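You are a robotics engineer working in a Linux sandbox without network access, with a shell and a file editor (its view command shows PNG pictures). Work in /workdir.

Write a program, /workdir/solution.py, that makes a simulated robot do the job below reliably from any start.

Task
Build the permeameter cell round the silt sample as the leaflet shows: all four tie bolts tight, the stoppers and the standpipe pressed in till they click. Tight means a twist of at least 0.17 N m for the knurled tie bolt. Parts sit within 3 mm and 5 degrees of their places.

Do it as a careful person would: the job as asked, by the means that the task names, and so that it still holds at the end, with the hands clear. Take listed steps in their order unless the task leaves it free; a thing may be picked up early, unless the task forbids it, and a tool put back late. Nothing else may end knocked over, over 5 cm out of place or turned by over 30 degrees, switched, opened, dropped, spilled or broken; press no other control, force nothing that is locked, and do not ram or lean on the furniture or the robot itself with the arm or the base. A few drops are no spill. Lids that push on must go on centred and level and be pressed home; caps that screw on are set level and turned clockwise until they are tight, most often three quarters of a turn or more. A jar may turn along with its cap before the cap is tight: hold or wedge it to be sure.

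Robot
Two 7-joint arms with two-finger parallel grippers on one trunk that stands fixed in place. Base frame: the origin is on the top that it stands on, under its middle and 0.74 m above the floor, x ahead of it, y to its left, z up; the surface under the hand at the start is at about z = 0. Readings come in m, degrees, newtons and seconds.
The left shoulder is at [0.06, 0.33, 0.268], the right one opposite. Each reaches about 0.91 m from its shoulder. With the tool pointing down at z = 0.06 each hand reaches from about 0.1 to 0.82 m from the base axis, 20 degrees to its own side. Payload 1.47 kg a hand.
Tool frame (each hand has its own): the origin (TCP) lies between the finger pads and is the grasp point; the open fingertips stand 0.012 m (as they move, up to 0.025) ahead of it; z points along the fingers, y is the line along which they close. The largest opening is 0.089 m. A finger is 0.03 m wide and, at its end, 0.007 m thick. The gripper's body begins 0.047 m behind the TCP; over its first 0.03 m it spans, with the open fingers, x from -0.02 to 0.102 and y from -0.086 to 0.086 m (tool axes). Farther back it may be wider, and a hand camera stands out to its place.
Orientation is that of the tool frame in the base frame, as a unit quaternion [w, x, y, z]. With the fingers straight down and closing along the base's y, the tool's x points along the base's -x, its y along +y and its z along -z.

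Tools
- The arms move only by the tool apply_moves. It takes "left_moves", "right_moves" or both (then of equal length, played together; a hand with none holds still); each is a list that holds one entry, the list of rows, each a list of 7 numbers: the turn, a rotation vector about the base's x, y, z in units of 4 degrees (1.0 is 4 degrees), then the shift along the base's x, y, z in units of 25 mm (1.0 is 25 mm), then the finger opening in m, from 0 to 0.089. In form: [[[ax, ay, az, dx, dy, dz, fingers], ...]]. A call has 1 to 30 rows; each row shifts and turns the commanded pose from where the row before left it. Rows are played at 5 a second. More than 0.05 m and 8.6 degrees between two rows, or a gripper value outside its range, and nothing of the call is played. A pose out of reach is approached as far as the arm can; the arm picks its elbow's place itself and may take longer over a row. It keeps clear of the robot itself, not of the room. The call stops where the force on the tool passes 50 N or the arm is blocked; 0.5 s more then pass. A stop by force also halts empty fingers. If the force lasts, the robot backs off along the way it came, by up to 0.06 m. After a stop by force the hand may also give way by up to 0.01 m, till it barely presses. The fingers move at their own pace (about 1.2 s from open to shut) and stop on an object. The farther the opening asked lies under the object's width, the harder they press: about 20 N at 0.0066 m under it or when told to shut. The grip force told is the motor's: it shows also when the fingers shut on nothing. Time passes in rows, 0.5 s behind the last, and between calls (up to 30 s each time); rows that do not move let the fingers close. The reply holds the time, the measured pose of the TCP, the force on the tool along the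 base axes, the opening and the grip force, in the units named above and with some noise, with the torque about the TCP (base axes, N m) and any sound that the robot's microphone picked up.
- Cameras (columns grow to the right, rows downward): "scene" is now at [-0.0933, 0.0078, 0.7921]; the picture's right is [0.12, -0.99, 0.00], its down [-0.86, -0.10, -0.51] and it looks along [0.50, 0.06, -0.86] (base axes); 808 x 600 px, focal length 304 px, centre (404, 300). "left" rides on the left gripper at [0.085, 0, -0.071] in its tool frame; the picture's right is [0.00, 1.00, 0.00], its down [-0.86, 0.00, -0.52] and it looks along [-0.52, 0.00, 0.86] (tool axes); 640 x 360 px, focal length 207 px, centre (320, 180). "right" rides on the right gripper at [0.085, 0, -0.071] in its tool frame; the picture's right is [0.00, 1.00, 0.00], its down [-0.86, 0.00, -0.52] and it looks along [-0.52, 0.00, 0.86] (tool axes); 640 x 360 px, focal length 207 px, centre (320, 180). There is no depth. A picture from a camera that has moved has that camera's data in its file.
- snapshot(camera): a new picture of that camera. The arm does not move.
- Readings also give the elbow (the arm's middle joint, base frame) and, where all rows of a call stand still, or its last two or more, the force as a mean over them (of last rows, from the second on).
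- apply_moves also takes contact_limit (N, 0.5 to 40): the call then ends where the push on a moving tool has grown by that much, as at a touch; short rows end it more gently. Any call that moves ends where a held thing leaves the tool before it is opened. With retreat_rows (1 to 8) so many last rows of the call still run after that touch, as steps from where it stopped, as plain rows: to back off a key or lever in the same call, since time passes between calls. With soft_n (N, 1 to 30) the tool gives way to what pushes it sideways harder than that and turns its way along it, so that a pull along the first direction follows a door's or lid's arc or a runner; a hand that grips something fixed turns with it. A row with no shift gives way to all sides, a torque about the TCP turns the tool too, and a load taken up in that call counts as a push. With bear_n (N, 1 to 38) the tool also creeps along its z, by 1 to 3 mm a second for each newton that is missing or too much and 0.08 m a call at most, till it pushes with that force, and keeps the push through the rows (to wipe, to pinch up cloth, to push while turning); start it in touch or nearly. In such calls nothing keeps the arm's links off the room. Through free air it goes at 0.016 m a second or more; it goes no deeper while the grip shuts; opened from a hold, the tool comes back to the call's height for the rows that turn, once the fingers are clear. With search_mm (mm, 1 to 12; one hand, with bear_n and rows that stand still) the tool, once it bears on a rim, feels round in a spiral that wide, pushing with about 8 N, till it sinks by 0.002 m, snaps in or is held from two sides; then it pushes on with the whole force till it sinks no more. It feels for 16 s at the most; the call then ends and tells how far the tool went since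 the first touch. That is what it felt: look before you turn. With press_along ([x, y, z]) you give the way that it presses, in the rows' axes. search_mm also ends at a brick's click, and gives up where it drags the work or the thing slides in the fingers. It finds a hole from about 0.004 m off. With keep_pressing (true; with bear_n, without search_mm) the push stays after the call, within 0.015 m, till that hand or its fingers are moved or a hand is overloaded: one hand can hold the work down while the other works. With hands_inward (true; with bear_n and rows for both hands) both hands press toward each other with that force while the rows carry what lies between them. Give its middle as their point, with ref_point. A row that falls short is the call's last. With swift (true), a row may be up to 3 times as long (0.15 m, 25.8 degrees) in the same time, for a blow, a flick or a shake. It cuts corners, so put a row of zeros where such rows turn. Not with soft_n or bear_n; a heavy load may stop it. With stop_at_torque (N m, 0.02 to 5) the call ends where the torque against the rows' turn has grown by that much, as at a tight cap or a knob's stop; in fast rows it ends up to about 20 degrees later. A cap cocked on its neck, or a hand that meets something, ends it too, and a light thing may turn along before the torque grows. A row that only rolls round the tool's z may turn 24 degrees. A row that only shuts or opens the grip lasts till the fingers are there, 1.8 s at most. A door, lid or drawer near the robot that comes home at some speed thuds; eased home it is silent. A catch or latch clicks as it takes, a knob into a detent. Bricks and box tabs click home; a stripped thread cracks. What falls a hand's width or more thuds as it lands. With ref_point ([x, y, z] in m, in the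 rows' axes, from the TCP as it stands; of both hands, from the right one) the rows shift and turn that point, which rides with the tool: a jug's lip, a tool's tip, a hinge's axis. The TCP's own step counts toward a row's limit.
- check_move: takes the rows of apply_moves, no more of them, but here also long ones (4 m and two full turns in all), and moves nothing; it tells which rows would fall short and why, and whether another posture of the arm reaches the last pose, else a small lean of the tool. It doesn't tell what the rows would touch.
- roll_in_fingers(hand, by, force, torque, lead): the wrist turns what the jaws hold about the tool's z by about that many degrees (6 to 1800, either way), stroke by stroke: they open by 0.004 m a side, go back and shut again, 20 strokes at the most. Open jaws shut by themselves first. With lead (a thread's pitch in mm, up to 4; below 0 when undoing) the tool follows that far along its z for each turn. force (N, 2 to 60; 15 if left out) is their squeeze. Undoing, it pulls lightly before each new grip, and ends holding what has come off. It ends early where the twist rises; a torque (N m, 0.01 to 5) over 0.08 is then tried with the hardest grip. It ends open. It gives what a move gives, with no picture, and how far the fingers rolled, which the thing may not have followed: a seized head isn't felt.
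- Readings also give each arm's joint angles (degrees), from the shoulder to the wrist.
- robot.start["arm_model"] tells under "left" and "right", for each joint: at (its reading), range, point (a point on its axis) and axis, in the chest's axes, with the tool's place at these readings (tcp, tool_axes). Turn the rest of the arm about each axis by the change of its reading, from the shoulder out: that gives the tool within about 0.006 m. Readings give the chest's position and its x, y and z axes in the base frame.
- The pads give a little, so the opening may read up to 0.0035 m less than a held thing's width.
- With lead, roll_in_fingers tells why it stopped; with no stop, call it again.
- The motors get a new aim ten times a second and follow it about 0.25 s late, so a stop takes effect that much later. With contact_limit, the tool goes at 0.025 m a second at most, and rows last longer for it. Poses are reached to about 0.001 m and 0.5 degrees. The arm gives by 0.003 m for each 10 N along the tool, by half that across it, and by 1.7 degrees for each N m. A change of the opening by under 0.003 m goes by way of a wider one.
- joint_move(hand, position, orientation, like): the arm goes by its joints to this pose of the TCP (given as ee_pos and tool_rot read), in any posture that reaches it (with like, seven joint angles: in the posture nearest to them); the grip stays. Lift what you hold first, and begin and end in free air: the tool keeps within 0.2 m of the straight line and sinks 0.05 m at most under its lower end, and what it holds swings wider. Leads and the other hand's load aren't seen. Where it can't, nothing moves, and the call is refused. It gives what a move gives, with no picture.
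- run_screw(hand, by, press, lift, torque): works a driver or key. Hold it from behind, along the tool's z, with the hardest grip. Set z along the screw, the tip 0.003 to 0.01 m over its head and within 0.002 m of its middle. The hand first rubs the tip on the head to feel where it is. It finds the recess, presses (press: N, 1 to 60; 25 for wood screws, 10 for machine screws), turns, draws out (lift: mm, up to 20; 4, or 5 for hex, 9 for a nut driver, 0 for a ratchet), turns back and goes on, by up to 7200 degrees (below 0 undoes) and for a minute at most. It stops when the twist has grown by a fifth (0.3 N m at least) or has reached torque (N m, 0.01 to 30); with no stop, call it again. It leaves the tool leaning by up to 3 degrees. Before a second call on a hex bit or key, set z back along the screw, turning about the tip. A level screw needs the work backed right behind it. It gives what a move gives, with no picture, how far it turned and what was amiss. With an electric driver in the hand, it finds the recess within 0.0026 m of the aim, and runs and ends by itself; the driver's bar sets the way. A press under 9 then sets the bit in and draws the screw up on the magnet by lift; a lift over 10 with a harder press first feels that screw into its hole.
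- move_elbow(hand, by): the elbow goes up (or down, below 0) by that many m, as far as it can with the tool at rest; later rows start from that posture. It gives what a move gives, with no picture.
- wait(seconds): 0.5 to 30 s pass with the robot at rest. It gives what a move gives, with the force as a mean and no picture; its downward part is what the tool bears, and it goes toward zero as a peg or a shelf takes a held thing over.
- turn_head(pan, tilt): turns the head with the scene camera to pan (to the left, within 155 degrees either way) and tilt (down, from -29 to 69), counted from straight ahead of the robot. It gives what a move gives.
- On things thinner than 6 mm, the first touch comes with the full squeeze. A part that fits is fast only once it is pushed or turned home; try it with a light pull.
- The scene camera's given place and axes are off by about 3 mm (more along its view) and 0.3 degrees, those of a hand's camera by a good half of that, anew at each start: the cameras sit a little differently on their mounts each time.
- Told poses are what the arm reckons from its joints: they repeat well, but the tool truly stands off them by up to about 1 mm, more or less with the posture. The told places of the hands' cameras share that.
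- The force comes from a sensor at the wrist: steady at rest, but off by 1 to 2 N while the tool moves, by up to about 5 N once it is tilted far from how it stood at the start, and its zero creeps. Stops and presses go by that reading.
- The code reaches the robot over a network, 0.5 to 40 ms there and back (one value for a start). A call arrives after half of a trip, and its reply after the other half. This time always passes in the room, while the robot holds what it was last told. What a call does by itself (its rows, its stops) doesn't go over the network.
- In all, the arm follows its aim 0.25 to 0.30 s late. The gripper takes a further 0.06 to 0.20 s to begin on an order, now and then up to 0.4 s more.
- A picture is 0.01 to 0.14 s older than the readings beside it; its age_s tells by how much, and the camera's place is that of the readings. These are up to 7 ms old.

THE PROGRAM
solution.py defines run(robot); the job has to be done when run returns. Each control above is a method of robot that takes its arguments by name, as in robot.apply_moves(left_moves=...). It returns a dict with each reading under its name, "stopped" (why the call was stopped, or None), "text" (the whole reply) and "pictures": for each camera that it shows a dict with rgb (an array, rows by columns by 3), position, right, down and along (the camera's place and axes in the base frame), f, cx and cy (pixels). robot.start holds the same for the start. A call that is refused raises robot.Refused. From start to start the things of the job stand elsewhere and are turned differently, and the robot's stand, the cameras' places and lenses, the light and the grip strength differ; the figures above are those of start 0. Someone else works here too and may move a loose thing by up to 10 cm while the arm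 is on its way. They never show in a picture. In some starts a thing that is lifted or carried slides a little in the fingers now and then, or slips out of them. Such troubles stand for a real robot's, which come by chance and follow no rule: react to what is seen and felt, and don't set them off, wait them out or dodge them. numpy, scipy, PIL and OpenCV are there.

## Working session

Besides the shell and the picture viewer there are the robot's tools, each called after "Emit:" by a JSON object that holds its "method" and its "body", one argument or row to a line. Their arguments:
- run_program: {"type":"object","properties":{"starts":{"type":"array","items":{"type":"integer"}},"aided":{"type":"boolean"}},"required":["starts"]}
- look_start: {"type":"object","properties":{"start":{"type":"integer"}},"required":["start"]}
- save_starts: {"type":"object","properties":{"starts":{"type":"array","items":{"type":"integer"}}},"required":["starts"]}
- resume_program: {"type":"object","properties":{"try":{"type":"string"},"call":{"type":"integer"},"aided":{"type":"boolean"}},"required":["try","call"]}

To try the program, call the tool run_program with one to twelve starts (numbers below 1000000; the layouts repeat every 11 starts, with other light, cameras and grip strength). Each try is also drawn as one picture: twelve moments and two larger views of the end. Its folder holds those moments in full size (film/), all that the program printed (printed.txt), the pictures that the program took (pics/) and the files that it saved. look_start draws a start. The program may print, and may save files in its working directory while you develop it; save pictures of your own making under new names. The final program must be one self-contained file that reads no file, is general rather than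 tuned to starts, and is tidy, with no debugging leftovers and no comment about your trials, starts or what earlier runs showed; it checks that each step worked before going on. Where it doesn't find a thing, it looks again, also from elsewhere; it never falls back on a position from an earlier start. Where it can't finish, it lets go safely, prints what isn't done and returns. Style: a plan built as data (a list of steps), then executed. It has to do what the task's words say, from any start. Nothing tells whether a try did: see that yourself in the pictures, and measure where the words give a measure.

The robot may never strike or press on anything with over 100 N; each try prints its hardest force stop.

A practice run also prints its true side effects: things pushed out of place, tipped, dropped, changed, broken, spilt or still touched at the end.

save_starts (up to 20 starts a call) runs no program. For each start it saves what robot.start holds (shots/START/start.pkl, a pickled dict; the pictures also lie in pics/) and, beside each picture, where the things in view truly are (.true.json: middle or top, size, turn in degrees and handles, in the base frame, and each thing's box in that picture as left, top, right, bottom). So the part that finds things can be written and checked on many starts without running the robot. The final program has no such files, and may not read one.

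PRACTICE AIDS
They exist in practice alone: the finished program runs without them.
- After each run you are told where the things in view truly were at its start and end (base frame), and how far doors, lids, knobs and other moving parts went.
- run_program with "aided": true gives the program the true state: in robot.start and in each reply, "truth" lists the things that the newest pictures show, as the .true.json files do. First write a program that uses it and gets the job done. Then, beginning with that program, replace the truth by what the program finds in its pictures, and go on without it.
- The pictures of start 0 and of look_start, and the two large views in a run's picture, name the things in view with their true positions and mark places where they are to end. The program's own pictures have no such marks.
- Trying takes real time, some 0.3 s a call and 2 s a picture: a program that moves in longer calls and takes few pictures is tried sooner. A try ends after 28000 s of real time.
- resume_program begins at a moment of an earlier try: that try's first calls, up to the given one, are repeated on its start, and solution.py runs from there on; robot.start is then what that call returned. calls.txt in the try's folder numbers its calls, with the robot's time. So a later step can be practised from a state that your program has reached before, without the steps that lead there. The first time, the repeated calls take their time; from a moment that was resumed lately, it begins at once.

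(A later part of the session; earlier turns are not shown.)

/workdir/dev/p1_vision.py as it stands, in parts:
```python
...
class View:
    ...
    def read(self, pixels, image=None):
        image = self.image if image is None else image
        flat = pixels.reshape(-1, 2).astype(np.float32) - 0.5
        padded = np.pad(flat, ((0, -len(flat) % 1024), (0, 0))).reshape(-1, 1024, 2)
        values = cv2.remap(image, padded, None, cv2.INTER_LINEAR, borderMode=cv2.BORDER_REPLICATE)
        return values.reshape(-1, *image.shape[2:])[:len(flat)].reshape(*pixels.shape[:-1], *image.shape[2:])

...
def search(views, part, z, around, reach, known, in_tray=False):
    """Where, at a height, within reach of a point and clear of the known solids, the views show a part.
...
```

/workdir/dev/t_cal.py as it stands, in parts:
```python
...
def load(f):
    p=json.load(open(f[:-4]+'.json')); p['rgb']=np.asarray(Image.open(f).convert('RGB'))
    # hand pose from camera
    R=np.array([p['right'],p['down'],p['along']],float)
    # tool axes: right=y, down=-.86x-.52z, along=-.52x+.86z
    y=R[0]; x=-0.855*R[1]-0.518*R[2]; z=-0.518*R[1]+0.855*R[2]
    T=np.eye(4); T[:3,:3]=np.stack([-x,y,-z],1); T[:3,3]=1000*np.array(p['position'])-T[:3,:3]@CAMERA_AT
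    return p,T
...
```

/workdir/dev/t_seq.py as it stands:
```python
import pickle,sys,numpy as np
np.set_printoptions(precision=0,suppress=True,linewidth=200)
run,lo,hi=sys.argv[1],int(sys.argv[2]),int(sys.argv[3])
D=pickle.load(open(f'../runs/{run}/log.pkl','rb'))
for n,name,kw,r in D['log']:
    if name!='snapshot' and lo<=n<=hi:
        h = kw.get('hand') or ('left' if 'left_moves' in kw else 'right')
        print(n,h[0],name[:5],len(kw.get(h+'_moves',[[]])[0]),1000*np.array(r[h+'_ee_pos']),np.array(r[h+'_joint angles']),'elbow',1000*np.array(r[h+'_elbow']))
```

View /workdir/runs/028_start70/film.png

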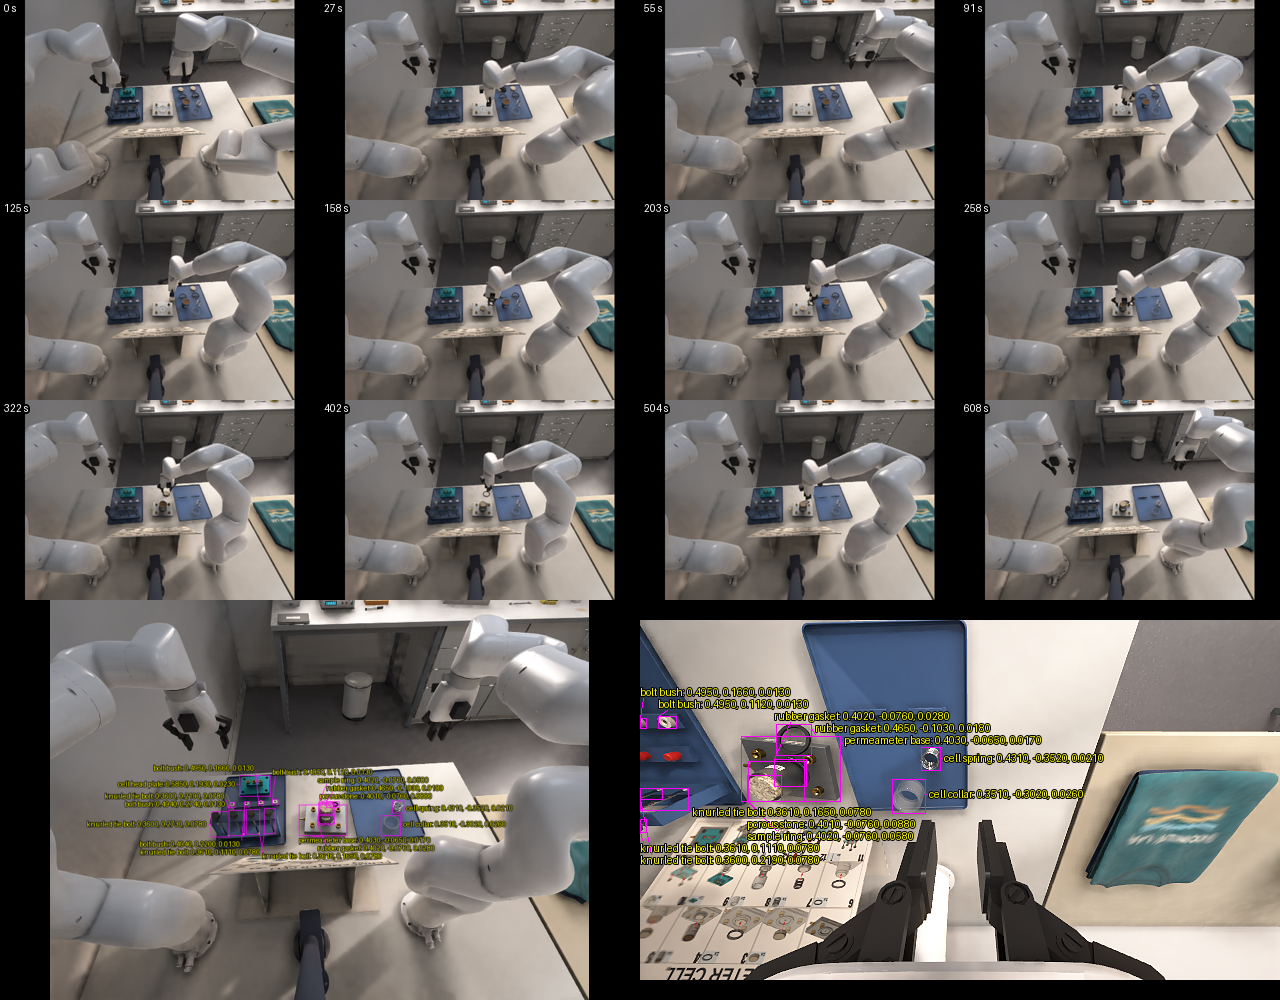

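```bash
cd /workdir/dev; ls -d ../runs/*start{15,37,48,70,1005,2006,4,68}; cat > t_end.py <<'E'
import pickle,sys,glob,numpy as np
np.set_printoptions(precision=0,suppress=True,linewidth=200)
for d in sys.argv[1:]:
    try: D=pickle.load(open(d+'/log.pkl','rb'))
    except Exception as e: print(d,'no log'); continue
    r=[l[3] for l in D['log'] if l[1]!='snapshot'][-1]
    print(d, *[(h[0],np.array(r[h+'_joint angles']),1000*np.array(r[h+'_elbow'])) for h in ('left','right')], 1000*np.array(D['start']['arm_model']['right']['point'][0]))
E
python3 t_end.py ../runs/02*start{15,37,48,70,1005,2006,68}; ls ../shots | head -30; python3 - <<'E'
import json,glob
for f in sorted(glob.glob('../shots/*/pics/*scene*.true.json')+glob.glob('../shots/*/*scene*.true.json'))[:14]:
    J=json.load(open(f)); T=J if isinstance(J,list) else J.get('things',J)
    print(f,[ (t) for t in T if 'leaflet' in str(t)][:1])
E
```

```text
../runs/004_start4
../runs/005_start4
../runs/006_start4
../runs/007_start4
../runs/008_start4
../runs/009_start4
../runs/010_start4
../runs/011_start4
../runs/012_start4
../runs/013_start4
../runs/014_start4
../runs/015_start4
../runs/016_start4
../runs/017_start15
../runs/019_start37
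../runs/022_start48
../runs/024_start1005
../runs/025_start1005
../runs/026_start2006
../runs/027_start2006
../runs/027_start68
../runs/027_start70
../runs/028_start2006
../runs/028_start68
../runs/028_start70
../runs/02*start15 no log
../runs/02*start37 no log
../runs/022_start48 ('l', array([  8., -10.,   2., 111.,   1.,  79.,  10.]), array([ 61., 328., 566.])) ('r', array([  8., -11., -16., 111.,  -3.,  79.,  -8.]), array([  57., -345.,  565.])) [  60. -330.    0.]
../runs/027_start70 ('l', array([ 11., -10.,  -1., 111.,  -0.,  79.,  10.]), array([ 60., 331., 566.])) ('r', array([  1., -10., -10., 111.,  -2.,  79.,  -8.]), array([  57., -339.,  566.])) [  60. -330.    0.]
../runs/028_start70 ('l', array([ 11., -10.,  -1., 111.,   0.,  79.,  10.]), array([ 60., 331., 566.])) ('r', array([-23., -11.,  12., 111.,   2.,  79., -12.]), array([  61., -319.,  565.])) [  60. -330.    0.]
../runs/024_start1005 no log
../runs/025_start1005 ('l', array([ 13., -10.,  -2., 111.,  -0.,  79.,  10.]), array([ 59., 332., 566.])) ('r', array([  4., -11., -13., 111.,  -2.,  79.,  -8.]), array([  57., -342.,  565.])) [  60. -330.    0.]
../runs/026_start2006 no log
../runs/027_start2006 ('l', array([ 17., -10.,  -6., 111.,  -1.,  79.,  12.]), array([ 60., 336., 566.])) ('r', array([ -3., -10.,  -6., 111.,  -1.,  79.,  -9.]), array([  59., -336.,  566.])) [  60. -330.    0.]
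../runs/028_start2006 ('l', array([ 26., -11., -15., 111.,  -3.,  79.,  13.]), array([ 62., 344., 565.])) ('r', array([-22., -10.,  11., 111.,   2.,  79., -12.]), array([  62., -320.,  566.])) [  60. -330.    0.]
../runs/027_start68 ('l', array([ 12., -11.,  -4., 112.,  -1.,  79.,   9.]), array([ 58., 334., 566.])) ('r', array([ -0., -11.,  -7., 112.,  -1.,  79.,  -7.]), array([  56., -336.,  566.])) [  60. -330.    0.]
../runs/028_start68 ('l', array([ 15., -11.,  -6., 112.,  -1.,  79.,   9.]), array([ 58., 336., 566.])) ('r', array([-18., -11.,   9., 112.,   2.,  79.,  -9.]), array([  58., -321.,  566.])) [  60. -330.    0.]
0
1
10
2
3
4
5
6
7
8
9
../shots/0/pics/000_scene.true.json []
../shots/1/pics/000_scene.true.json []
../shots/10/pics/000_scene.true.json []
../shots/2/pics/000_scene.true.json []
../shots/3/pics/000_scene.true.json []
../shots/4/pics/000_scene.true.json []
../shots/5/pics/000_scene.true.json []
../shots/6/pics/000_scene.true.json []
../shots/7/pics/000_scene.true.json []
../shots/8/pics/000_scene.true.json []
../shots/9/pics/000_scene.true.json []
```

```bash
cd /workdir/dev; ls ../runs/028_start70/film; cat ../runs/028_start70/printed.txt | tail -5; cat ../runs/028_start70/calls.txt | tail -3; python3 - <<'E'
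import cv2,glob,json
a=cv2.imread(sorted(glob.glob('../runs/028_start70/film/*'))[-1]); b=cv2.imread('../shots/4/pics/000_scene.png'); c=cv2.imread(sorted(glob.glob('../runs/028_start70/film/*'))[5])
print(a.shape,b.shape)
import numpy as np
f=lambda i:cv2.resize(i[250:600,150:750],None,fx=1.3,fy=1.3,interpolation=cv2.INTER_CUBIC)
cv2.imwrite('/tmp/a.png',np.vstack([f(a),f(c),f(b)]))
print(open('../shots/4/pics/000_scene.json').read())
print([t.get('name') for t in json.load(open('../shots/4/pics/000_scene.true.json'))])
E
```

```text
00_0s.png
01_27s.png
02_55s.png
03_91s.png
04_125s.png
05_158s.png
06_203s.png
07_258s.png
08_322s.png
09_402s.png
10_504s.png
11_608s.png
put on the upper gasket: the fingers met something on their way round the rubber gasket
put on the upper gasket: the fingers met something on their way round the rubber gasket
put on the upper gasket: the fingers met something on their way round the rubber gasket
put on the upper gasket: the fingers met something on their way round the rubber gasket
Not done: put on the upper gasket, stand the spring, put on the collar, put on the head plate, set in bush 1
313 602.3 s apply_moves
314 603.2 s apply_moves
315 608.0 s apply_moves
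(400, 640, 3) (600, 808, 3)Traceback (most recent call last):
  File "<stdin>", line 6, in <module>
    return _nx.concatenate(arrs, 0, dtype=dtype, casting=casting)
           ~~~~~~~~~~~~~~~^^^^^^^^^^^^^^^^^^^^^^^^^^^^^^^^^^^^^^^
ValueError: all the input array dimensions except for the concatenation axis must match exactly, but along dimension 1, the array at index 0 has size 637 and the array at index 2 has size 780
```

View /tmp/a.png

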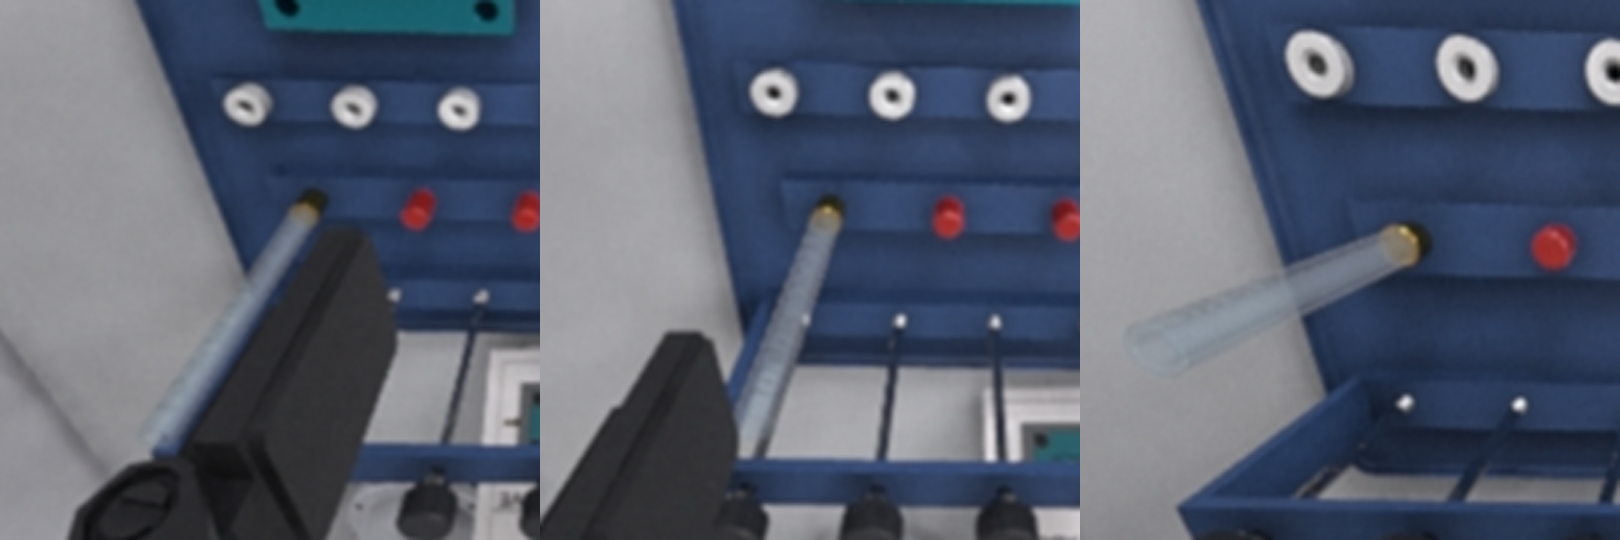

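```bash
cd /workdir/dev; python3 - <<'E'
import cv2,glob,json
import numpy as np
F=sorted(glob.glob('../runs/028_start70/film/*'))
f=lambda i:cv2.resize(i[200:400,120:560],None,fx=2,fy=2,interpolation=cv2.INTER_CUBIC)
cv2.imwrite('/tmp/a.png',np.vstack([f(cv2.imread(F[k])) for k in (0,5,11)]))
print(open('../shots/4/pics/000_scene.json').read())
print([t.get('name') for t in json.load(open('../shots/4/pics/000_scene.true.json'))])
E
```

```text
{"position": [-0.0871, -0.0082, 0.7993], "right": [-0.1128, -0.9936, 0.0], "down": [-0.8007, 0.0909, -0.5921], "along": [0.5884, -0.0668, -0.8058], "f": 304.4, "cx": 404.0, "cy": 300.0, "age_s": 0.032}Traceback (most recent call last):
  File "<stdin>", line 7, in <module>
AttributeError: 'str' object has no attribute 'get'
```

View /tmp/a.png

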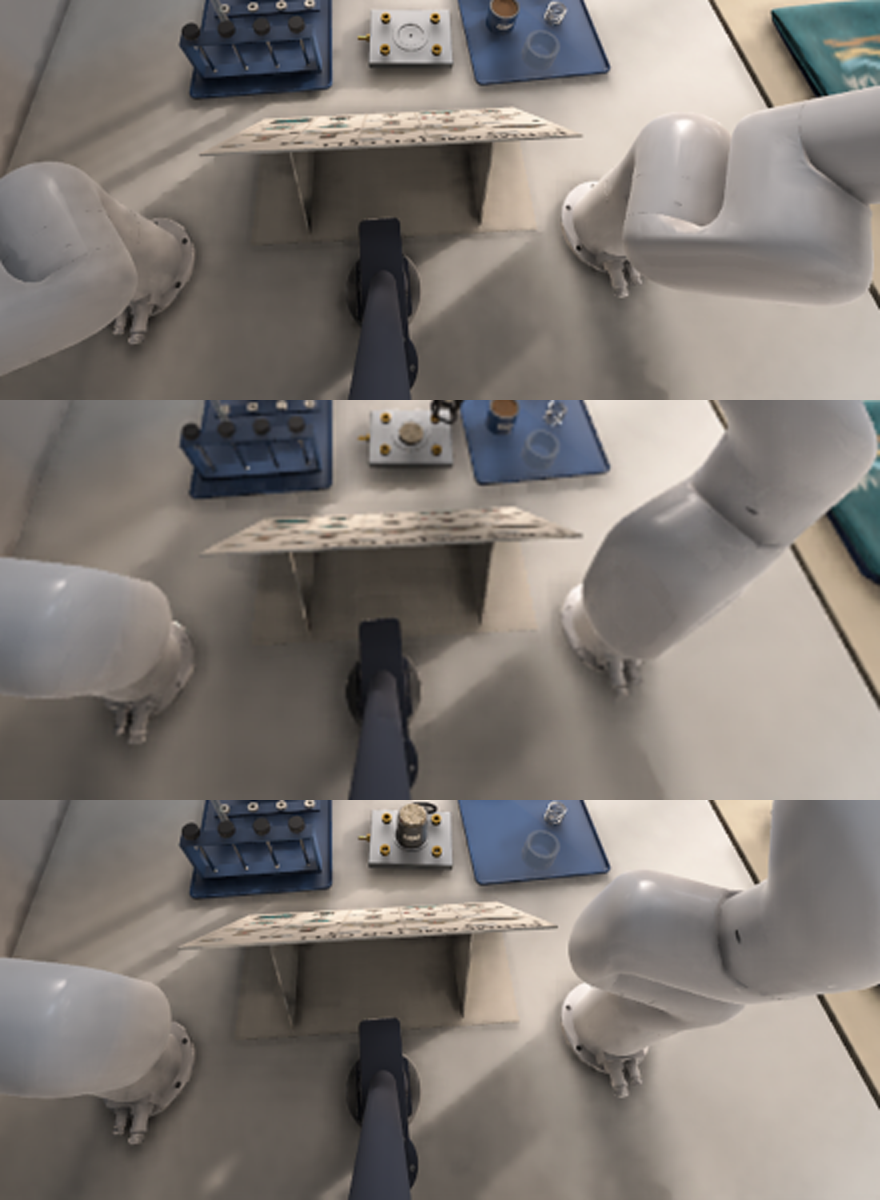

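```bash
cd /workdir/dev; cat > t_leaf.py <<'E'
import cv2,glob,sys,numpy as np
for d in sys.argv[1:]:
    F=sorted(glob.glob(d+'/film/*.png')); I=[cv2.imread(f,0) for f in F]
    if len(I)<3: continue
    a=I[0]; 
    # the leaflet: busy texture between the trays and the trunk
    out=[]
    y0,y1,x0,x1=215,320,200,440
    e=cv2.blur(np.abs(cv2.Laplacian(cv2.GaussianBlur(a,(0,0),.7),cv2.CV_32F)),(90,16)); e[:235]=0; e[330:]=0; e[:,:270]=0; e[:,370:]=0
    y,x=np.unravel_index(e.argmax(),e.shape); T=a[y-10:y+11,x-45:x+46]
    for b in I[1:]:
        r=cv2.matchTemplate(b[y-30:y+31,x-75:x+76],T,cv2.TM_CCOEFF_NORMED); _,m,_,(u,v)=cv2.minMaxLoc(r)
        out.append(f'{u-30},{v-20}' if m>0.5 else '?')
    n=int(d.split('start')[1]); print(d[8:],'L',n%11,(x,y),' '.join(out))
E
python3 t_leaf.py ../runs/02[2-8]_* | sort -k3,3n
```

```text
022_start44 L 0 (np.int64(325), np.int64(242)) 0,0 0,0 0,0 0,0 0,0 0,0 0,0 0,-1 -1,-6 -1,-6 -2,-6
022_start55 L 0 (np.int64(328), np.int64(236)) 0,0 0,0 0,0 0,0 0,0 0,0 0,0 1,1 -2,-5 -2,-4 -2,-4
023_start66 L 0 (np.int64(298), np.int64(263)) 0,0 0,0 0,0 0,-1 0,-1 0,-1 0,-1 0,-1 0,-1 0,-1 0,-1
024_start1001 L 0 (np.int64(302), np.int64(248)) 0,0 0,0 0,0 0,0 0,0 0,0 0,0 0,0 0,0 0,0 0,0
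025_start1001 L 0 (np.int64(302), np.int64(248)) 0,0 0,0 0,0 0,0 0,0 0,0 0,0 0,0 0,0 0,0 0,0
026_start2002 L 0 (np.int64(308), np.int64(258)) 0,0 0,0 0,0 0,0 0,0 0,0 0,0 0,0 0,0 -1,0 0,0
022_start45 L 1 (np.int64(335), np.int64(260)) 0,0 0,0 0,0 0,0 0,0 0,0 0,0 0,0 0,0 0,0 0,0
024_start1002 L 1 (np.int64(337), np.int64(249)) 0,0 0,0 0,0 0,0 0,0 0,0 0,0 0,0 0,0 0,0 0,0
026_start2003 L 1 (np.int64(330), np.int64(255)) 0,0 0,0 0,0 0,0 0,0 0,0 0,0 0,0 0,0 0,0 0,0
027_start67 L 1 (np.int64(332), np.int64(243)) 0,0 0,0 0,0 0,0 0,0 0,0 0,0 0,0 0,0 0,0 0,0
028_start67 L 1 (np.int64(332), np.int64(243)) 0,0 0,0 0,0 0,0 0,0 0,0 0,0 0,0 0,0 0,0 0,0
022_start46 L 2 (np.int64(331), np.int64(243)) 0,0 0,0 0,0 0,0 0,0 0,0 0,0 0,0 0,0 0,0 0,0
023_start57 L 2 (np.int64(324), np.int64(256)) 0,0 0,0 0,0 0,0 0,0 0,0 0,0 0,0 0,0 0,0 0,0
024_start1003 L 2 (np.int64(367), np.int64(263)) 0,0 0,0 0,0 0,0 0,0 0,0 0,0 0,0 0,0 0,0 0,0
026_start2004 L 2 (np.int64(325), np.int64(256)) 0,0 0,0 0,0 0,0 0,0 0,0 0,0 0,0 0,0 0,0 0,0
027_start68 L 2 (np.int64(340), np.int64(248)) 0,0 0,0 0,0 0,0 0,0 -2,0 -2,0 -2,0 -2,0 -2,0 -2,-1
028_start68 L 2 (np.int64(340), np.int64(248)) 0,0 0,0 0,0 2,7 0,10 ? 5,17 ? ? ? ?
022_start47 L 3 (np.int64(335), np.int64(260)) 0,0 0,0 0,0 0,0 0,0 0,0 0,0 0,0 0,0 0,0 0,0
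024_start1004 L 3 (np.int64(369), np.int64(255)) 0,0 0,0 0,0 0,0 0,0 0,0 0,0 0,0 0,0 0,0 0,0
026_start2005 L 3 (np.int64(351), np.int64(243)) 0,0 0,0 0,0 0,0 0,0 0,0 0,0 0,0 0,0 0,0 0,0
027_start69 L 3 (np.int64(348), np.int64(260)) 0,0 0,0 0,0 0,0 0,0 0,0 0,0 0,0 0,0 0,0 0,0
028_start69 L 3 (np.int64(348), np.int64(260)) 0,0 0,0 0,0 0,0 0,0 0,0 0,0 0,0 0,0 0,0 0,0
022_start48 L 4 (np.int64(326), np.int64(247)) 0,0 0,0 0,0 0,0 0,0 0,0 0,0 0,0 0,0 0,0 0,0
024_start1005 L 4 (np.int64(369), np.int64(267)) 0,0 0,0 0,0 -2,-1 -9,-3 -9,-3 -9,-3 -9,-3 -9,-3 -9,-3 -9,-3
025_start1005 L 4 (np.int64(369), np.int64(267)) 0,0 0,0 0,0 0,0 0,0 0,0 0,0 0,0 0,0 0,0 0,0
026_start2006 L 4 (np.int64(331), np.int64(244)) 0,0 0,0 0,0 0,0 0,0 0,0 0,0 0,0 0,0 0,0 0,0
027_start2006 L 4 (np.int64(331), np.int64(244)) 0,0 0,0 0,0 0,0 0,0 0,0 0,0 0,0 0,0 0,0 0,-1
027_start70 L 4 (np.int64(302), np.int64(266)) 0,0 0,0 0,0 0,0 0,0 0,0 0,0 0,-1 0,-1 0,-1 0,-1
028_start2006 L 4 (np.int64(331), np.int64(244)) 0,0 0,0 -8,-3 -8,-3 -1,20 ? ? ? ? ? ?
028_start70 L 4 (np.int64(302), np.int64(266)) 0,0 0,0 0,0 0,0 0,0 0,0 -7,-1 -7,-1 -7,-1 -7,-1 -9,-3
022_start49 L 5 (np.int64(347), np.int64(292)) 1,-9 1,-9 2,-8 1,-9 1,-9 1,-9 1,-9 2,-19 2,-18 2,-19 2,-19
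024_start1006 L 5 (np.int64(343), np.int64(240)) 0,-6 0,-6 0,-5 0,-6 1,-7 0,-5 0,-7 0,-7 0,-17 2,-15 0,-17
025_start1006 L 5 (np.int64(343), np.int64(240)) 0,-5 0,-6 0,-5 1,-5 1,-6 0,-6 0,-6 1,-8 2,-13 2,-13 -5,-18
026_start2007 L 5 (np.int64(355), np.int64(273)) 1,-7 2,-7 0,-8 1,-10 6,-8 2,-10 2,-10 2,-16 3,-15 3,-15 2,-16
027_start71 L 5 (np.int64(272), np.int64(260)) 0,0 0,0 0,-1 0,0 0,0 0,0 0,0 0,0 0,0 0,0 0,0
028_start71 L 5 (np.int64(272), np.int64(260)) 0,0 0,-1 0,0 0,0 0,-1 0,0 0,0 0,0 0,0 0,0 0,0
022_start50 L 6 (np.int64(342), np.int64(259)) 0,0 0,0 0,0 0,0 0,0 0,0 0,0 0,0 0,0 0,0 0,0
023_start61 L 6 (np.int64(352), np.int64(259)) 0,0 0,0 0,0 0,0 0,0 0,0 0,0 0,0 0,0 0,0 0,0
024_start1007 L 6 (np.int64(341), np.int64(260)) 0,0 0,0 0,0 0,0 0,0 0,0 0,0 0,0 0,0 0,0 0,0
027_start72 L 6 (np.int64(349), np.int64(256)) 0,0 0,0 0,0 0,0 0,0 0,0 0,0 0,0 0,0 0,0 0,0
028_start72 L 6 (np.int64(349), np.int64(256)) 0,0 0,0 0,0 0,0 0,0 0,0 1,-1 1,-1 1,-1 1,-1 1,-1
023_start62 L 7 (np.int64(339), np.int64(266)) 0,0 0,0 0,0 0,0 0,-1 0,-1 0,-1 0,-1 0,-1 0,-1 1,-1
024_start1008 L 7 (np.int64(340), np.int64(254)) 0,0 0,0 1,0 0,-1 0,-1 0,-1 0,-1 0,-1 0,-1 0,-1 1,-1
022_start52 L 8 (np.int64(315), np.int64(256)) 0,0 0,0 0,0 0,0 0,0 0,0 0,0 7,-6 7,-6 7,-6 7,-6
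023_start63 L 8 (np.int64(307), np.int64(239)) 0,0 0,0 0,0 0,0 0,0 0,0 0,0 0,0 0,0 0,0 0,0
023_start64 L 9 (np.int64(288), np.int64(262)) 0,0 0,0 0,0 0,0 0,0 0,0 0,0 0,0 -29,-3 -29,-3 -28,-3
026_start2000 L 9 (np.int64(299), np.int64(239)) 12,-17 10,-17 12,-17 12,-18 11,-18 12,-17 12,-17 -20,-14 -10,-19 -11,-20 11,-20
027_start2000 L 9 (np.int64(299), np.int64(239)) 0,0 0,0 0,0 0,0 0,0 0,0 0,0 0,0 0,0 0,0 0,0
028_start2000 L 9 (np.int64(299), np.int64(239)) 0,0 0,0 0,0 0,0 0,0 0,0 0,0 -28,2 -28,2 -28,2 -29,2
023_start65 L 10 (np.int64(341), np.int64(245)) 0,0 0,0 0,0 0,0 0,0 0,0 0,0 0,0 0,0 0,0 0,0
026_start2001 L 10 (np.int64(348), np.int64(259)) 0,0 0,0 0,0 0,0 0,0 0,0 0,0 0,0 0,0 0,0 0,0
```

```bash
cd /workdir/dev; cat > t_j1.py <<'E'
import pickle,sys,glob,re,numpy as np
np.set_printoptions(precision=0,suppress=True,linewidth=200)
for d in sys.argv[1:]:
    D=pickle.load(open('../runs/'+d+'/log.pkl','rb')); ts=[int(re.search(r'_(\d+)s',f)[1]) for f in sorted(glob.glob('../runs/'+d+'/film/*'))]
    R=[l[3] for l in D['log'] if l[1]!='snapshot']; t=np.array([r['time_s'] for r in R]); print(d)
    for h in ('right','left'):
        J=np.array([r[h+'_joint angles'] for r in R]); s=[]
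        for a,b in zip(ts,ts[1:]):
            k=(t>a)&(t<=b+1)
            s.append('%d..%d(%d)'%(J[k,0].min(),J[k,0].max(),J[k,1].max()) if k.any() else '-')
        print('  ',h[0],' '.join(s))
E
python3 t_j1.py 028_start70 028_start2006 027_start70 027_start2006 025_start1005 022_start48 027_start68 022_start52 023_start64 028_start72 028_start2000; python3 - <<'E'
import json
J=json.load(open('../shots/4/pics/000_scene.true.json')); print(J.keys() if isinstance(J,dict) else J[:3]); print(str(J)[:1500])
E
```

```text
028_start70
   r 15..30(4) 12..23(-5) 9..28(29) 11..29(17) 4..24(28) 15..28(13) -6..23(20) -5..22(27) 14..28(29) -3..27(29) -23..16(18)
   l 16..51(-10) 7..47(22) 10..15(-10) 10..10(-10) 10..10(-10) 10..10(-10) 10..10(-10) 10..10(-10) 10..10(-10) 10..10(-10) 10..10(-10)
028_start2006
   r 4..22(4) 6..26(29) -48..10(33) -75..0(38) -68..-5(25) -70..25(24) -52..17(26) -82..22(33) -39..22(24) -55..23(27) -53..24(27)
   l 15..53(21) 17..21(-10) 17..17(-10) 17..17(-10) 10..41(11) 23..55(28) 1..44(26) 9..41(27) 13..44(27) 1..55(26) 8..42(27)
027_start70
   r 15..30(4) 12..30(1) 12..12(-10) 9..20(29) 13..32(29) 16..30(11) 26..26(3) 1..26(28) 1..30(19) 14..17(9) 1..17(10)
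   l 16..51(-10) 16..47(22) 7..47(22) 11..11(-10) 11..11(-10) 11..11(-10) 11..11(-10) 11..11(-10) 11..11(-10) 11..11(-10) 11..11(-10)
027_start2006
   r 4..22(4) 10..22(1) 10..10(-10) 7..17(26) 9..27(28) 9..37(20) 24..34(3) 6..33(28) 29..31(10) 7..29(19) -3..21(20)
   l 20..48(-10) 20..53(21) 13..35(21) 16..21(-10) 16..16(-10) 16..16(-10) 16..16(-10) 16..16(-10) 16..16(-10) 16..16(-10) 16..16(-10)
025_start1005
   r 12..28(4) 14..20(6) 17..36(30) 4..34(28) 4..30(20) 4..28(0) 4..4(-10) 4..4(-10) 4..4(-10) 4..4(-10) 4..4(-10)
   l 15..48(22) 9..48(22) 9..9(-10) 9..9(-10) 9..9(-10) 9..44(28) 10..38(26) 5..52(28) -7..54(26) 9..34(29) 10..41(29)
022_start48
   r 11..28(4) 13..19(6) 13..36(29) 4..34(28) 4..30(20) 8..8(-10) 8..8(-10) 8..8(-10) 8..8(-10) 8..8(-10) 8..8(-10)
   l 7..41(22) 1..24(24) 2..2(-10) 2..2(-10) 2..2(-10) 2..39(28) 8..37(27) -10..50(29) -18..54(28) 17..34(28) 8..29(27)
027_start68
   r 7..34(20) 20..20(-11) 3..20(29) -1..30(24) -3..31(28) -17..20(28) -12..23(19) -6..24(34) -12..20(30) -18..17(24) -3..21(30)
   l 20..50(-10) 11..51(32) 11..18(-4) 14..14(-10) 14..14(-10) 14..14(-10) 14..14(-10) 14..14(-10) 14..14(-10) 14..39(29) 12..33(30)
022_start52
   r 4..22(10) 9..16(6) 9..29(29) -2..29(29) -4..26(26) 2..23(6) 2..2(-10) 2..2(-10) 2..2(-10) 2..2(-10) 2..2(-10)
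   l 41..74(31) 34..51(28) 22..43(-10) 29..29(-10) 29..29(-10) 26..56(32) 21..56(34) -62..52(27) 7..40(36) 13..37(35) -17..35(23)
023_start64
   r 7..42(7) 9..9(-11) 7..13(6) 11..11(-11) 0..31(28) -2..28(28) 4..27(5) 4..4(-11) 4..4(-11) 4..4(-11) 4..4(-11)
   l 17..46(-11) 10..48(19) 1..22(-5) 11..47(6) 16..34(-11) 16..16(-11) 16..45(25) 17..48(24) -16..56(24) -10..53(23) 7..33(23)
028_start72
   r 7..39(31) 18..18(-11) 15..36(33) 11..36(32) 26..40(30) 8..39(30) -5..32(29) 10..37(29) 6..46(30) 4..40(26) 12..33(23)
   l 18..56(-12) 14..49(20) 16..16(-11) 16..16(-11) 16..16(-11) 16..16(-11) 16..16(-11) 16..16(-11) 15..16(-11) 15..15(-11) -16..24(25)
028_start2000
   r 7..42(8) 9..22(0) 7..15(28) 29..29(14) 7..30(19) -13..30(20) 0..16(15) -89..15(18) -2..26(28) 0..26(4) 2..26(4)
   l 42..76(-13) 7..48(20) 21..27(10) 24..24(-11) 24..24(-11) 24..24(-11) 24..24(-11) 24..24(-11) 24..24(-11) 23..24(-11) 23..53(26)
dict_keys(['time_s', 'things'])
{'time_s': 0.0, 'things': [{'name': 'permeameter base', 'centre': [0.405, -0.064, 0.017], 'size': [0.172, 0.116, 0.033], 'yaw': 85.0, 'tilt': 0, 'foot_top_z': [0.0, 0.033], 'box': [375, 303, 433, 339]}, {'name': 'porous stone', 'centre': [0.588, -0.244, 0.011], 'size': [0.044, 0.044, 0.013], 'yaw': 91.0, 'tilt': 0, 'foot_top_z': [0.004, 0.017], 'box': [443, 266, 456, 277]}, {'name': 'rubber gasket', 'centre': [0.51, -0.246, 0.015], 'size': [0.058, 0.058, 0.005], 'yaw': 91.0, 'tilt': 0, 'foot_top_z': [0.012, 0.017], 'box': [446, 281, 464, 296]}, {'name': 'sample ring', 'centre': [0.428, -0.248, 0.032], 'size': [0.054, 0.054, 0.056], 'yaw': 91.0, 'tilt': 0, 'foot_top_z': [0.004, 0.06], 'box': [452, 293, 472, 318]}, {'name': 'porous stone', 'centre': [0.591, -0.348, 0.011], 'size': [0.044, 0.044, 0.013], 'yaw': 91.0, 'tilt': 0, 'foot_top_z':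 [0.004, 0.017], 'box': [472, 263, 485, 274]}, {'name': 'rubber gasket', 'centre': [0.513, -0.35, 0.015], 'size': [0.058, 0.058, 0.005], 'yaw': 91.0, 'tilt': 0, 'foot_top_z': [0.012, 0.017], 'box': [477, 278, 494, 292]}, {'name': 'cell spring', 'centre': [0.431, -0.352, 0.021], 'size': [0.034, 0.034, 0.034], 'yaw': 91.0, 'tilt': 0, 'foot_top_z': [0.004, 0.038], 'box': [487, 296, 500, 311]}, {'name': 'cell collar', 'centre': [0.352, -0.302, 0.026], 'size': [0.058, 0.058, 0.044], 'yaw': 91.0, 'tilt': 0, 'foot_top_z': [0.004, 0.048], 'box': [474, 315, 497, 338]}, {'name': 'cell head plate', 'centre': [0.585, 0.193, 0.023], 'size': [0.116, 0.092,
```

```bash
cd /workdir/dev; cat > t_sr.py <<'E'
import pickle,sys,glob,re,numpy as np
np.set_printoptions(precision=0,suppress=True,linewidth=200)
for f in sorted(glob.glob('../runs/02*/trace.txt')):
    T=open(f).read().split('\n'); idx=[i for i,l in enumerate(T) if '# set right' in l]
    if not idx: continue
    D=pickle.load(open(f.replace('trace.txt','log.pkl'),'rb')); L={l[0]:l for l in D['log']}
    for i in idx:
        m=re.match(r'(\d+) t\d+ (\w)',T[i+1]); 
        if not m: continue
        lean=float(T[i].split(']')[1].split('[')[0])
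        if abs(lean)<20: continue
        n=int(m[1]); h={'r':'right','l':'left'}[m[2]]
        while L[n+1][1]=='apply_moves' and 'contact_limit' not in L[n][2]: n+=1
        r=L[n][3]; print(f[8:-10],round(lean),h,T[i].split('[')[2].split(']')[0],np.array(r[h+'_joint angles']),1000*np.array(r[h+'_elbow']),'LEANT' if 'leant' in r['text'] else '')
print(D['start']['arm_model'])
E
python3 t_sr.py; python3 t_dr3.py 2>&1 | tail -30 | cut -c1-200
```

```text
021_start30 59 right  585.83 -403.71   42.45 -165.     15.21  -56.78 [ -37.   25.   21.  133.  140.   35. -171.] [ 206. -416.  513.] 
021_start38 65 left  571.01 -133.75   44.35  187.5     8.48  -64.44 [ 62.  50.  -9.  91. -89.  49. 136.] [189. 107. 418.] 
027_start68 59 right  578.44 -412.14   42.36 -165.     15.14  -56.51 [ -12.   22.   -4.  136.  136.   42. -161.] [ 214. -368.  520.] 
027_start69 -30 right  439.02 -145.5    41.71 -172.5    -3.92   29.74 [ 24.  30.  -2. 109.   9.  71.  10.] [ 234. -254.  497.] 
028_start2000 65 right  579.83 -260.48   46.35 -202.5   -24.87  -60.05 [-89. -78. 115. 145.   5. -29.  86.] [103. -38. 306.] LEANT
{'left': {'at': [56.04, -46.24, -31.94, 129.12, -22.47, 92.26, -148.24], 'range': [[-175.0, 175.0], [-116.0, 118.0], [-175.0, 175.0], [-3.0, 181.0], [-175.0, 175.0], [-95.0, 178.0], [-175.0, 175.0]], 'point': [[0.06, 0.33, 0.0], [0.06, 0.33, 0.0], [-0.0582, 0.5055, 0.2027], [-0.018, 0.4955, 0.2349], [0.2862, 0.3418, 0.3198], [0.2862, 0.3418, 0.3198], [0.3507, 0.3018, 0.2228]], 'axis': [[0.0, 0.0, -1.0], [0.8295, 0.5586, 0.0], [0.4034, -0.5991, -0.6916], [0.4996, 0.7775, -0.3821], [-0.8493, 0.5265, -0.0392], [0.5269, 0.8499, -0.0002], [0.0003, 0.0001, 1.0]], 'slides': [False, False, False, False, False, False, False], 'tcp': [0.3507, 0.3018, 0.073], 'tool_axes': [[-1.0, 0.0006, 0.0003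], [0.0006, 1.0, -0.0001], [-0.0003, -0.0001, -1.0]]}, 'right': {'at': [36.7, -6.37, 5.3, 107.87, 0.51, 78.47, -138.12], 'range': [[-175.0, 175.0], [-116.0, 118.0], [-175.0, 175.0], [-3.0, 181.0], [-175.0, 175.0], [-95.0, 178.0], [-175.0, 175.0]], 'point': [[0.06, -0.33, 0.0], [0.06, -0.33, 0.0], [0.034, -0.3494, 0.2912], [0.0727, -0.3145, 0.297], [0.3337, -0.0796, 0.3045], [0.3337, -0.0796, 0.3045], [0.3904, -0.029, 0.2075]], 'axis': [[0.0, 0.0, 1.0], [-0.5977, 0.8017, 0.0], [-0.0889, -0.0663, 0.9938], [-0.6688, 0.7434, -0.0102], [0.7298, 0.6538, -0.1999], [-0.6675, 0.7446, -0.0015], [0.0009, -0.0012, -1.0]], 'slides': [False, False, False, False, False, False, False], 'tcp': [0.3905, -0.0292, 0.0577], 'tool_axes': [[-1.0, 0.0001, -0.0009], [0.0001, 1.0, -0.0012], [0.0009, -0.0012, -1.0]]}}
018_start22 put a gasket round the lower stone dt 3 row 8/16 hand 143 z 107 found at None troubles 0
018_start23 put a gasket round the upper stone dt 2 row 3/3 hand 321 z 64 found at None troubles 0
018_start23 put a gasket round the upper stone dt 43 row 1/1 hand 319 z 40 found at None troubles 0
019_start23 stand the spring           dt 4 row 8/17 hand 237 z 151 found at None troubles 5
019_start29 lay the lower stone        dt 4 row 11/16 hand 80 z 110 found at None troubles 1
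019_start29 put on the collar          dt 4 row 8/17 hand 265 z 191 found at None troubles 1
019_start33 lay the lower stone        dt 5 row 14/17 hand 4 z 111 found at None troubles 1
020_start30                            dt 2 row 3/11 hand 242 z 60 found at None troubles 0
021_start30 stand the sample ring      dt 4 row 7/12 hand 90 z 97 found at None troubles 1
023_start65 put on the head plate      dt 4 row 11/18 hand 151 z 150 found at None troubles 1
025_start1001 lay the lower stone        dt 4 row 13/15 hand 3 z 74 found at None troubles 3
025_start1005 put on the collar          dt 4 row 9/14 hand 102 z 167 found at None troubles 1
028_start70 put on the upper gasket    dt 2 row 3/3 hand 66 z 74 found at None troubles 1
028_start72 put on the upper gasket    dt 1 row 3/3 hand 82 z 63 found at None troubles 1
028_start72 put on the upper gasket    dt 4 row 8/20 hand 122 z 88 found at None troubles 1
```

```bash
cd /workdir/dev; python3 - <<'E'
import cv2,glob,numpy as np
rows=[]
for d in ('023_start64','028_start2000','024_start1005','025_start1006','022_start52'):
    F=sorted(glob.glob(f'../runs/{d}/film/*')); rows.append(np.hstack([cv2.imread(F[k])[180:400,100:560] for k in (0,11)]))
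cv2.imwrite('/tmp/a.png',np.vstack(rows))
E
```

```text
(no output)
```

View /tmp/a.png

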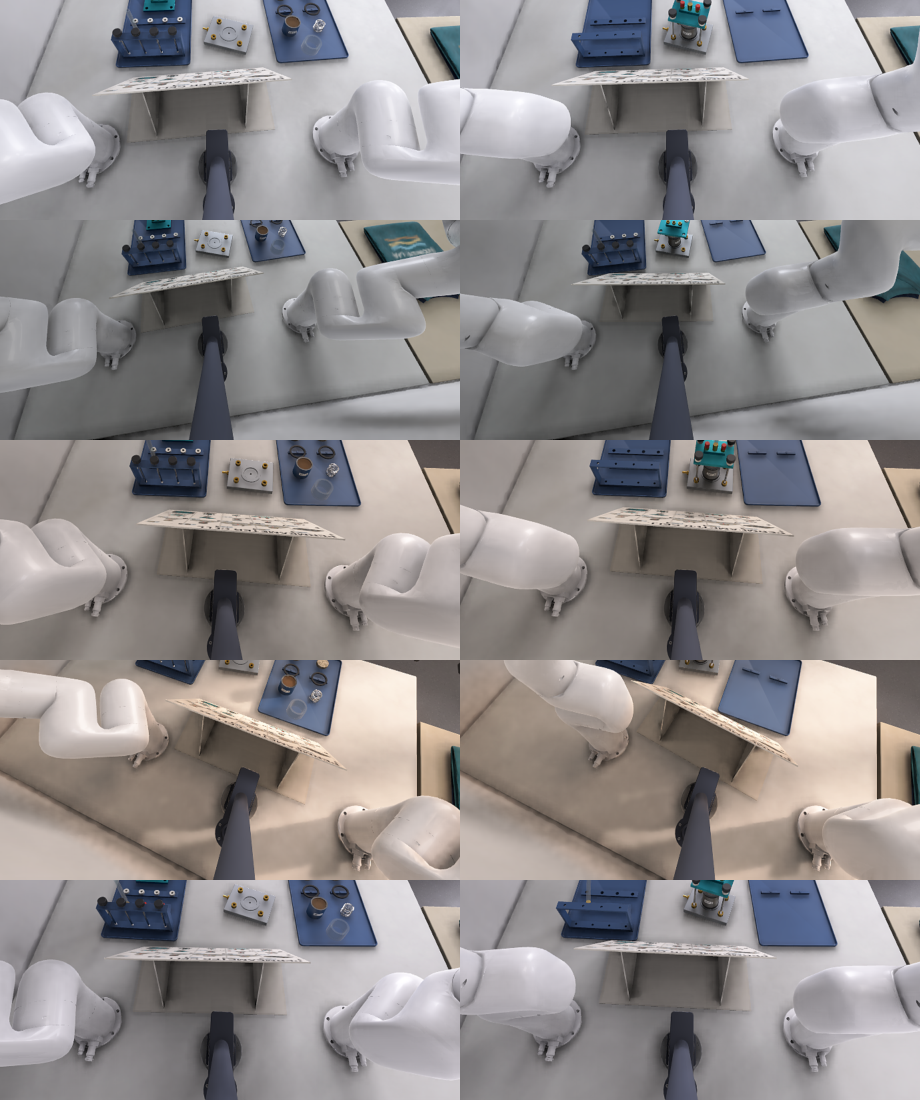

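```bash
cd /workdir/dev; python3 t_j1.py 025_start1006 022_start49 028_start71; python3 t_seq.py 025_start1006 1 16 | cut -c1-100;  grep -n -E "STEP (put in bolt|start bolt|tighten|snug bolt 1|press)" ../runs/025_start1006/trace.txt | head -20;  python3 - <<'E'
import pickle,numpy as np
D=pickle.load(open('../runs/025_start1006/log.pkl','rb')); print(D['start']['left_joint angles'],D['start']['right_joint angles'])
s=''
for n,name,kw,r in D['log']:
    if name!='snapshot' and n>215 and (kw.get('hand')=='left' or 'left_moves' in kw):
        j=r['left_joint angles']; s+='%s%d:%d/%d/%d '%('\nJ' if name=='joint_move' else 'R' if name[0]=='r' else '',n,j[0],j[2],j[6])
print(s)
E
```

```text
025_start1006
   r 38..66(35) 46..49(19) 20..71(51) 26..59(46) 17..62(42) 38..62(41) 38..38(-5) 38..38(-5) 38..38(-5) 38..38(-5) 37..38(-5)
   l -20..50(9) -19..7(9) -19..-19(-5) -19..-19(-5) -19..-19(-5) -19..5(24) -18..8(15) -32..32(8) -36..27(8) -2..14(8) -10..8(8)
022_start49
   r -9..85(44) 0..8(19) 1..47(46) 0..45(46) -7..47(42) 16..41(41) 16..16(-5) 16..16(-5) 16..16(-5) 16..16(-5) 15..16(-5)
   l -21..58(9) -19..6(7) -19..-19(-5) -19..-19(-5) -19..-19(-5) -19..5(23) -15..10(15) -45..31(9) -38..27(8) -7..21(8) -13..4(9)
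028_start71
   r 35..63(35) 43..43(-5) 43..52(34) 42..69(48) 21..55(35) 18..55(47) 38..56(46) 25..55(42) 7..55(41) 24..56(41) 24..48(41)
   l 32..61(-8) -21..32(9) -19..6(7) -19..-19(-5) -19..-19(-5) -19..-19(-5) -19..-19(-5) -19..-19(-5) -19..-19(-5) -19..-19(-5) -19..-18(-5)
1 r apply 28 [ 480. -155.  330.] [ 38.  -5. -15. 106.  -1.  79.  24.] elbow [  88. -325.  564.]
2 l apply 28 [479. 506. 330.] [ 18.  -6. -38. 105.  -4.  80. -20.] elbow [ 80. 358. 564.]
3 r apply 18 [487. 118. 210.] [52. 31. -8. 78.  4. 71. 44.] elbow [ 185. -181.  494.]
5 r apply 18 [444. 156. 142.] [ 45.  34.   8.  85.  -5.  62. -36.] elbow [ 199. -179.  483.]
7 r apply 28 [472. 133. 142.] [ 66.  36. -24.  84.  15.  63. 130.] elbow [ 164. -147.  478.]
9 r apply 21 [ 480. -162.  329.] [ 46.  -6. -23. 106.  -2.  79.  24.] elbow [  88. -330.  564.]
10 l apply 1 [479. 505. 330.] [ 18.  -6. -38. 105.  -4.  80. -20.] elbow [ 80. 358. 564.]
11 l joint 0 [479. 506. 330.] [-21.  -5.  -2. 106.  -0.  79. -22.] elbow [ 84. 341. 564.]
12 l apply 20 [545. 169. 210.] [  2.   9.  18. 109.  -3.  62.  21.] elbow [156. 311. 549.]
14 l apply 18 [475. 197. 142.] [  6.   0.  11. 132.   0.  48. 107.] elbow [110. 314. 561.]
16 l apply 28 [476. 140. 142.] [  7.   4.  18. 127.  -2.  49. -64.] elbow [129. 305. 557.]
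347:   # STEP put in bolt 1
369:   # STEP start bolt 1
381:   # STEP put in bolt 2
405:   # STEP start bolt 2
417:   # STEP put in bolt 3
438:   # STEP start bolt 3
450:   # STEP put in bolt 4
471:   # STEP start bolt 4
483:   # STEP snug bolt 1
518:   # STEP tighten the bolts
547:   # STEP press in stopper 1
572:   # STEP press in stopper 2
599:   # STEP press in the standpipe
[50.4, -49.5, -40.4, 130.5, -29.5, 91.1, -159.1] [57.6, -31.7, -44.7, 122.1, -21.9, 82.3, -159.2]
217:-18/-3/-15 218:7/21/50 220:7/21/50 221:7/21/50 222:7/21/50 223:7/21/50 224:7/20/49 226:7/-32/-107 228:7/-34/-109 229:7/-34/-109 230:8/-36/-110 231:8/-36/-110 233:7/-34/-109 234:3/22/34 236:3/22/34 237:3/22/40 238:3/22/40 239:3/22/36 
J240:24/0/23 241:24/0/23 242:24/0/23 243:10/13/-145 244:7/16/-147 245:11/12/-148 246:8/16/-147 247:11/13/-148 248:11/13/-148 249:11/13/-148 250:10/13/-148 251:-22/-14/-98 253:-24/-13/-100 254:-24/-13/-100 255:-23/-14/-101 256:-23/-14/-101 258:-23/-13/-100 259:-32/40/6 261:-32/41/6 262:-32/41/6 263:-31/40/6 264:-32/51/6 265:-32/51/6 266:-30/44/6 
J267:17/0/18 268:17/0/17 269:17/0/17 270:30/-11/-144 271:31/-12/-147 272:31/-12/-147 273:31/-12/-147 274:32/-13/-148 275:32/-13/-147 276:32/-13/-147 277:32/-13/-147 278:4/-22/-103 280:5/-23/-104 281:5/-25/-105 282:5/-24/-105 284:5/-23/-104 285:-8/22/29 287:-8/22/29 288:-8/24/34 289:-8/24/34 290:-7/22/30 
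J291:13/1/14 292:12/1/14 293:12/1/14 294:11/2/-147 295:10/4/-147 296:9/5/-147 297:8/5/-147 298:7/6/-147 299:7/6/-148 300:7/6/-148 301:7/6/-148 302:-7/-3/-104 304:-7/-3/-105 305:-6/-3/-106 306:-6/-3/-106 308:-8/-2/-105 309:-31/52/22 311:-31/52/22 312:-36/66/25 313:-36/65/24 314:-31/56/22 
J315:27/1/29 316:26/1/28 317:26/1/28 318:25/3/-147 319:21/7/-147 320:19/9/-148 321:17/10/-147 322:17/11/-148 323:16/11/-148 324:17/11/-148 325:17/11/-148 326:15/8/-103 327:15/8/-103 328:14/10/-84 329:12/11/-84 330:13/4/-92 331:13/4/-92 332:14/4/-84 333:15/3/-85 334:13/0/-89 335:13/0/-89 336:11/2/-103 337:10/4/-103 338:17/11/-86 339:17/11/-85 340:16/11/-134 341:14/9/-103 342:14/9/-103 343:11/12/-107 344:13/4/-108 345:13/4/-108 346:15/3/-107 347:12/1/-104 348:12/1/-104 349:11/3/-107 350:17/11/-85 351:17/11/-85 352:17/11/-107 353:14/9/-104 354:14/9/-103 R355:12/12/-100 356:9/8/-108 357:9/9/-108 R358:0/18/18 359:-2/16/17 360:-2/16/18 R361:0/13/17 362:7/21/31 363:7/21/31 R364:9/19/-3 365:7/16/-5 366:7/16/-5 R367:7/16/-9 368:4/13/-19 369:4/13/-19 R370:8/9/-54 371:6/7/-57 372:6/7/-56 R373:6/7/-57 374:-6/2/2 376:-6/2/2 377:-6/2/2 378:-6/2/2 379:-6/2/2 381:-6/2/2 382:8/10/-27 384:8/10/-27 385:8/10/-27 386:8/10/-27 387:8/10/-27 388:8/10/-27 390:-4/-8/-57 392:-4/-8/-58 393:-4/-8/-58 394:-4/-8/-59 395:-4/-8/-59 397:-4/-8/-58 398:2/21/90 400:2/21/90 401:2/21/90 402:2/21/90 403:2/21/91 404:2/21/91 405:2/21/91 406:2/21/90 408:-10/-11/-11 410:-10/-11/-11 411:-10/-11/-11 412:-10/-11/-11 413:-9/-12/-12 414:-9/-12/-13 416:-10/-12/-12 417:7/13/27 419:7/13/27 420:7/13/27 421:7/13/27 422:7/13/27 423:7/13/27 424:7/13/27 426:-9/-12/-21 
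```

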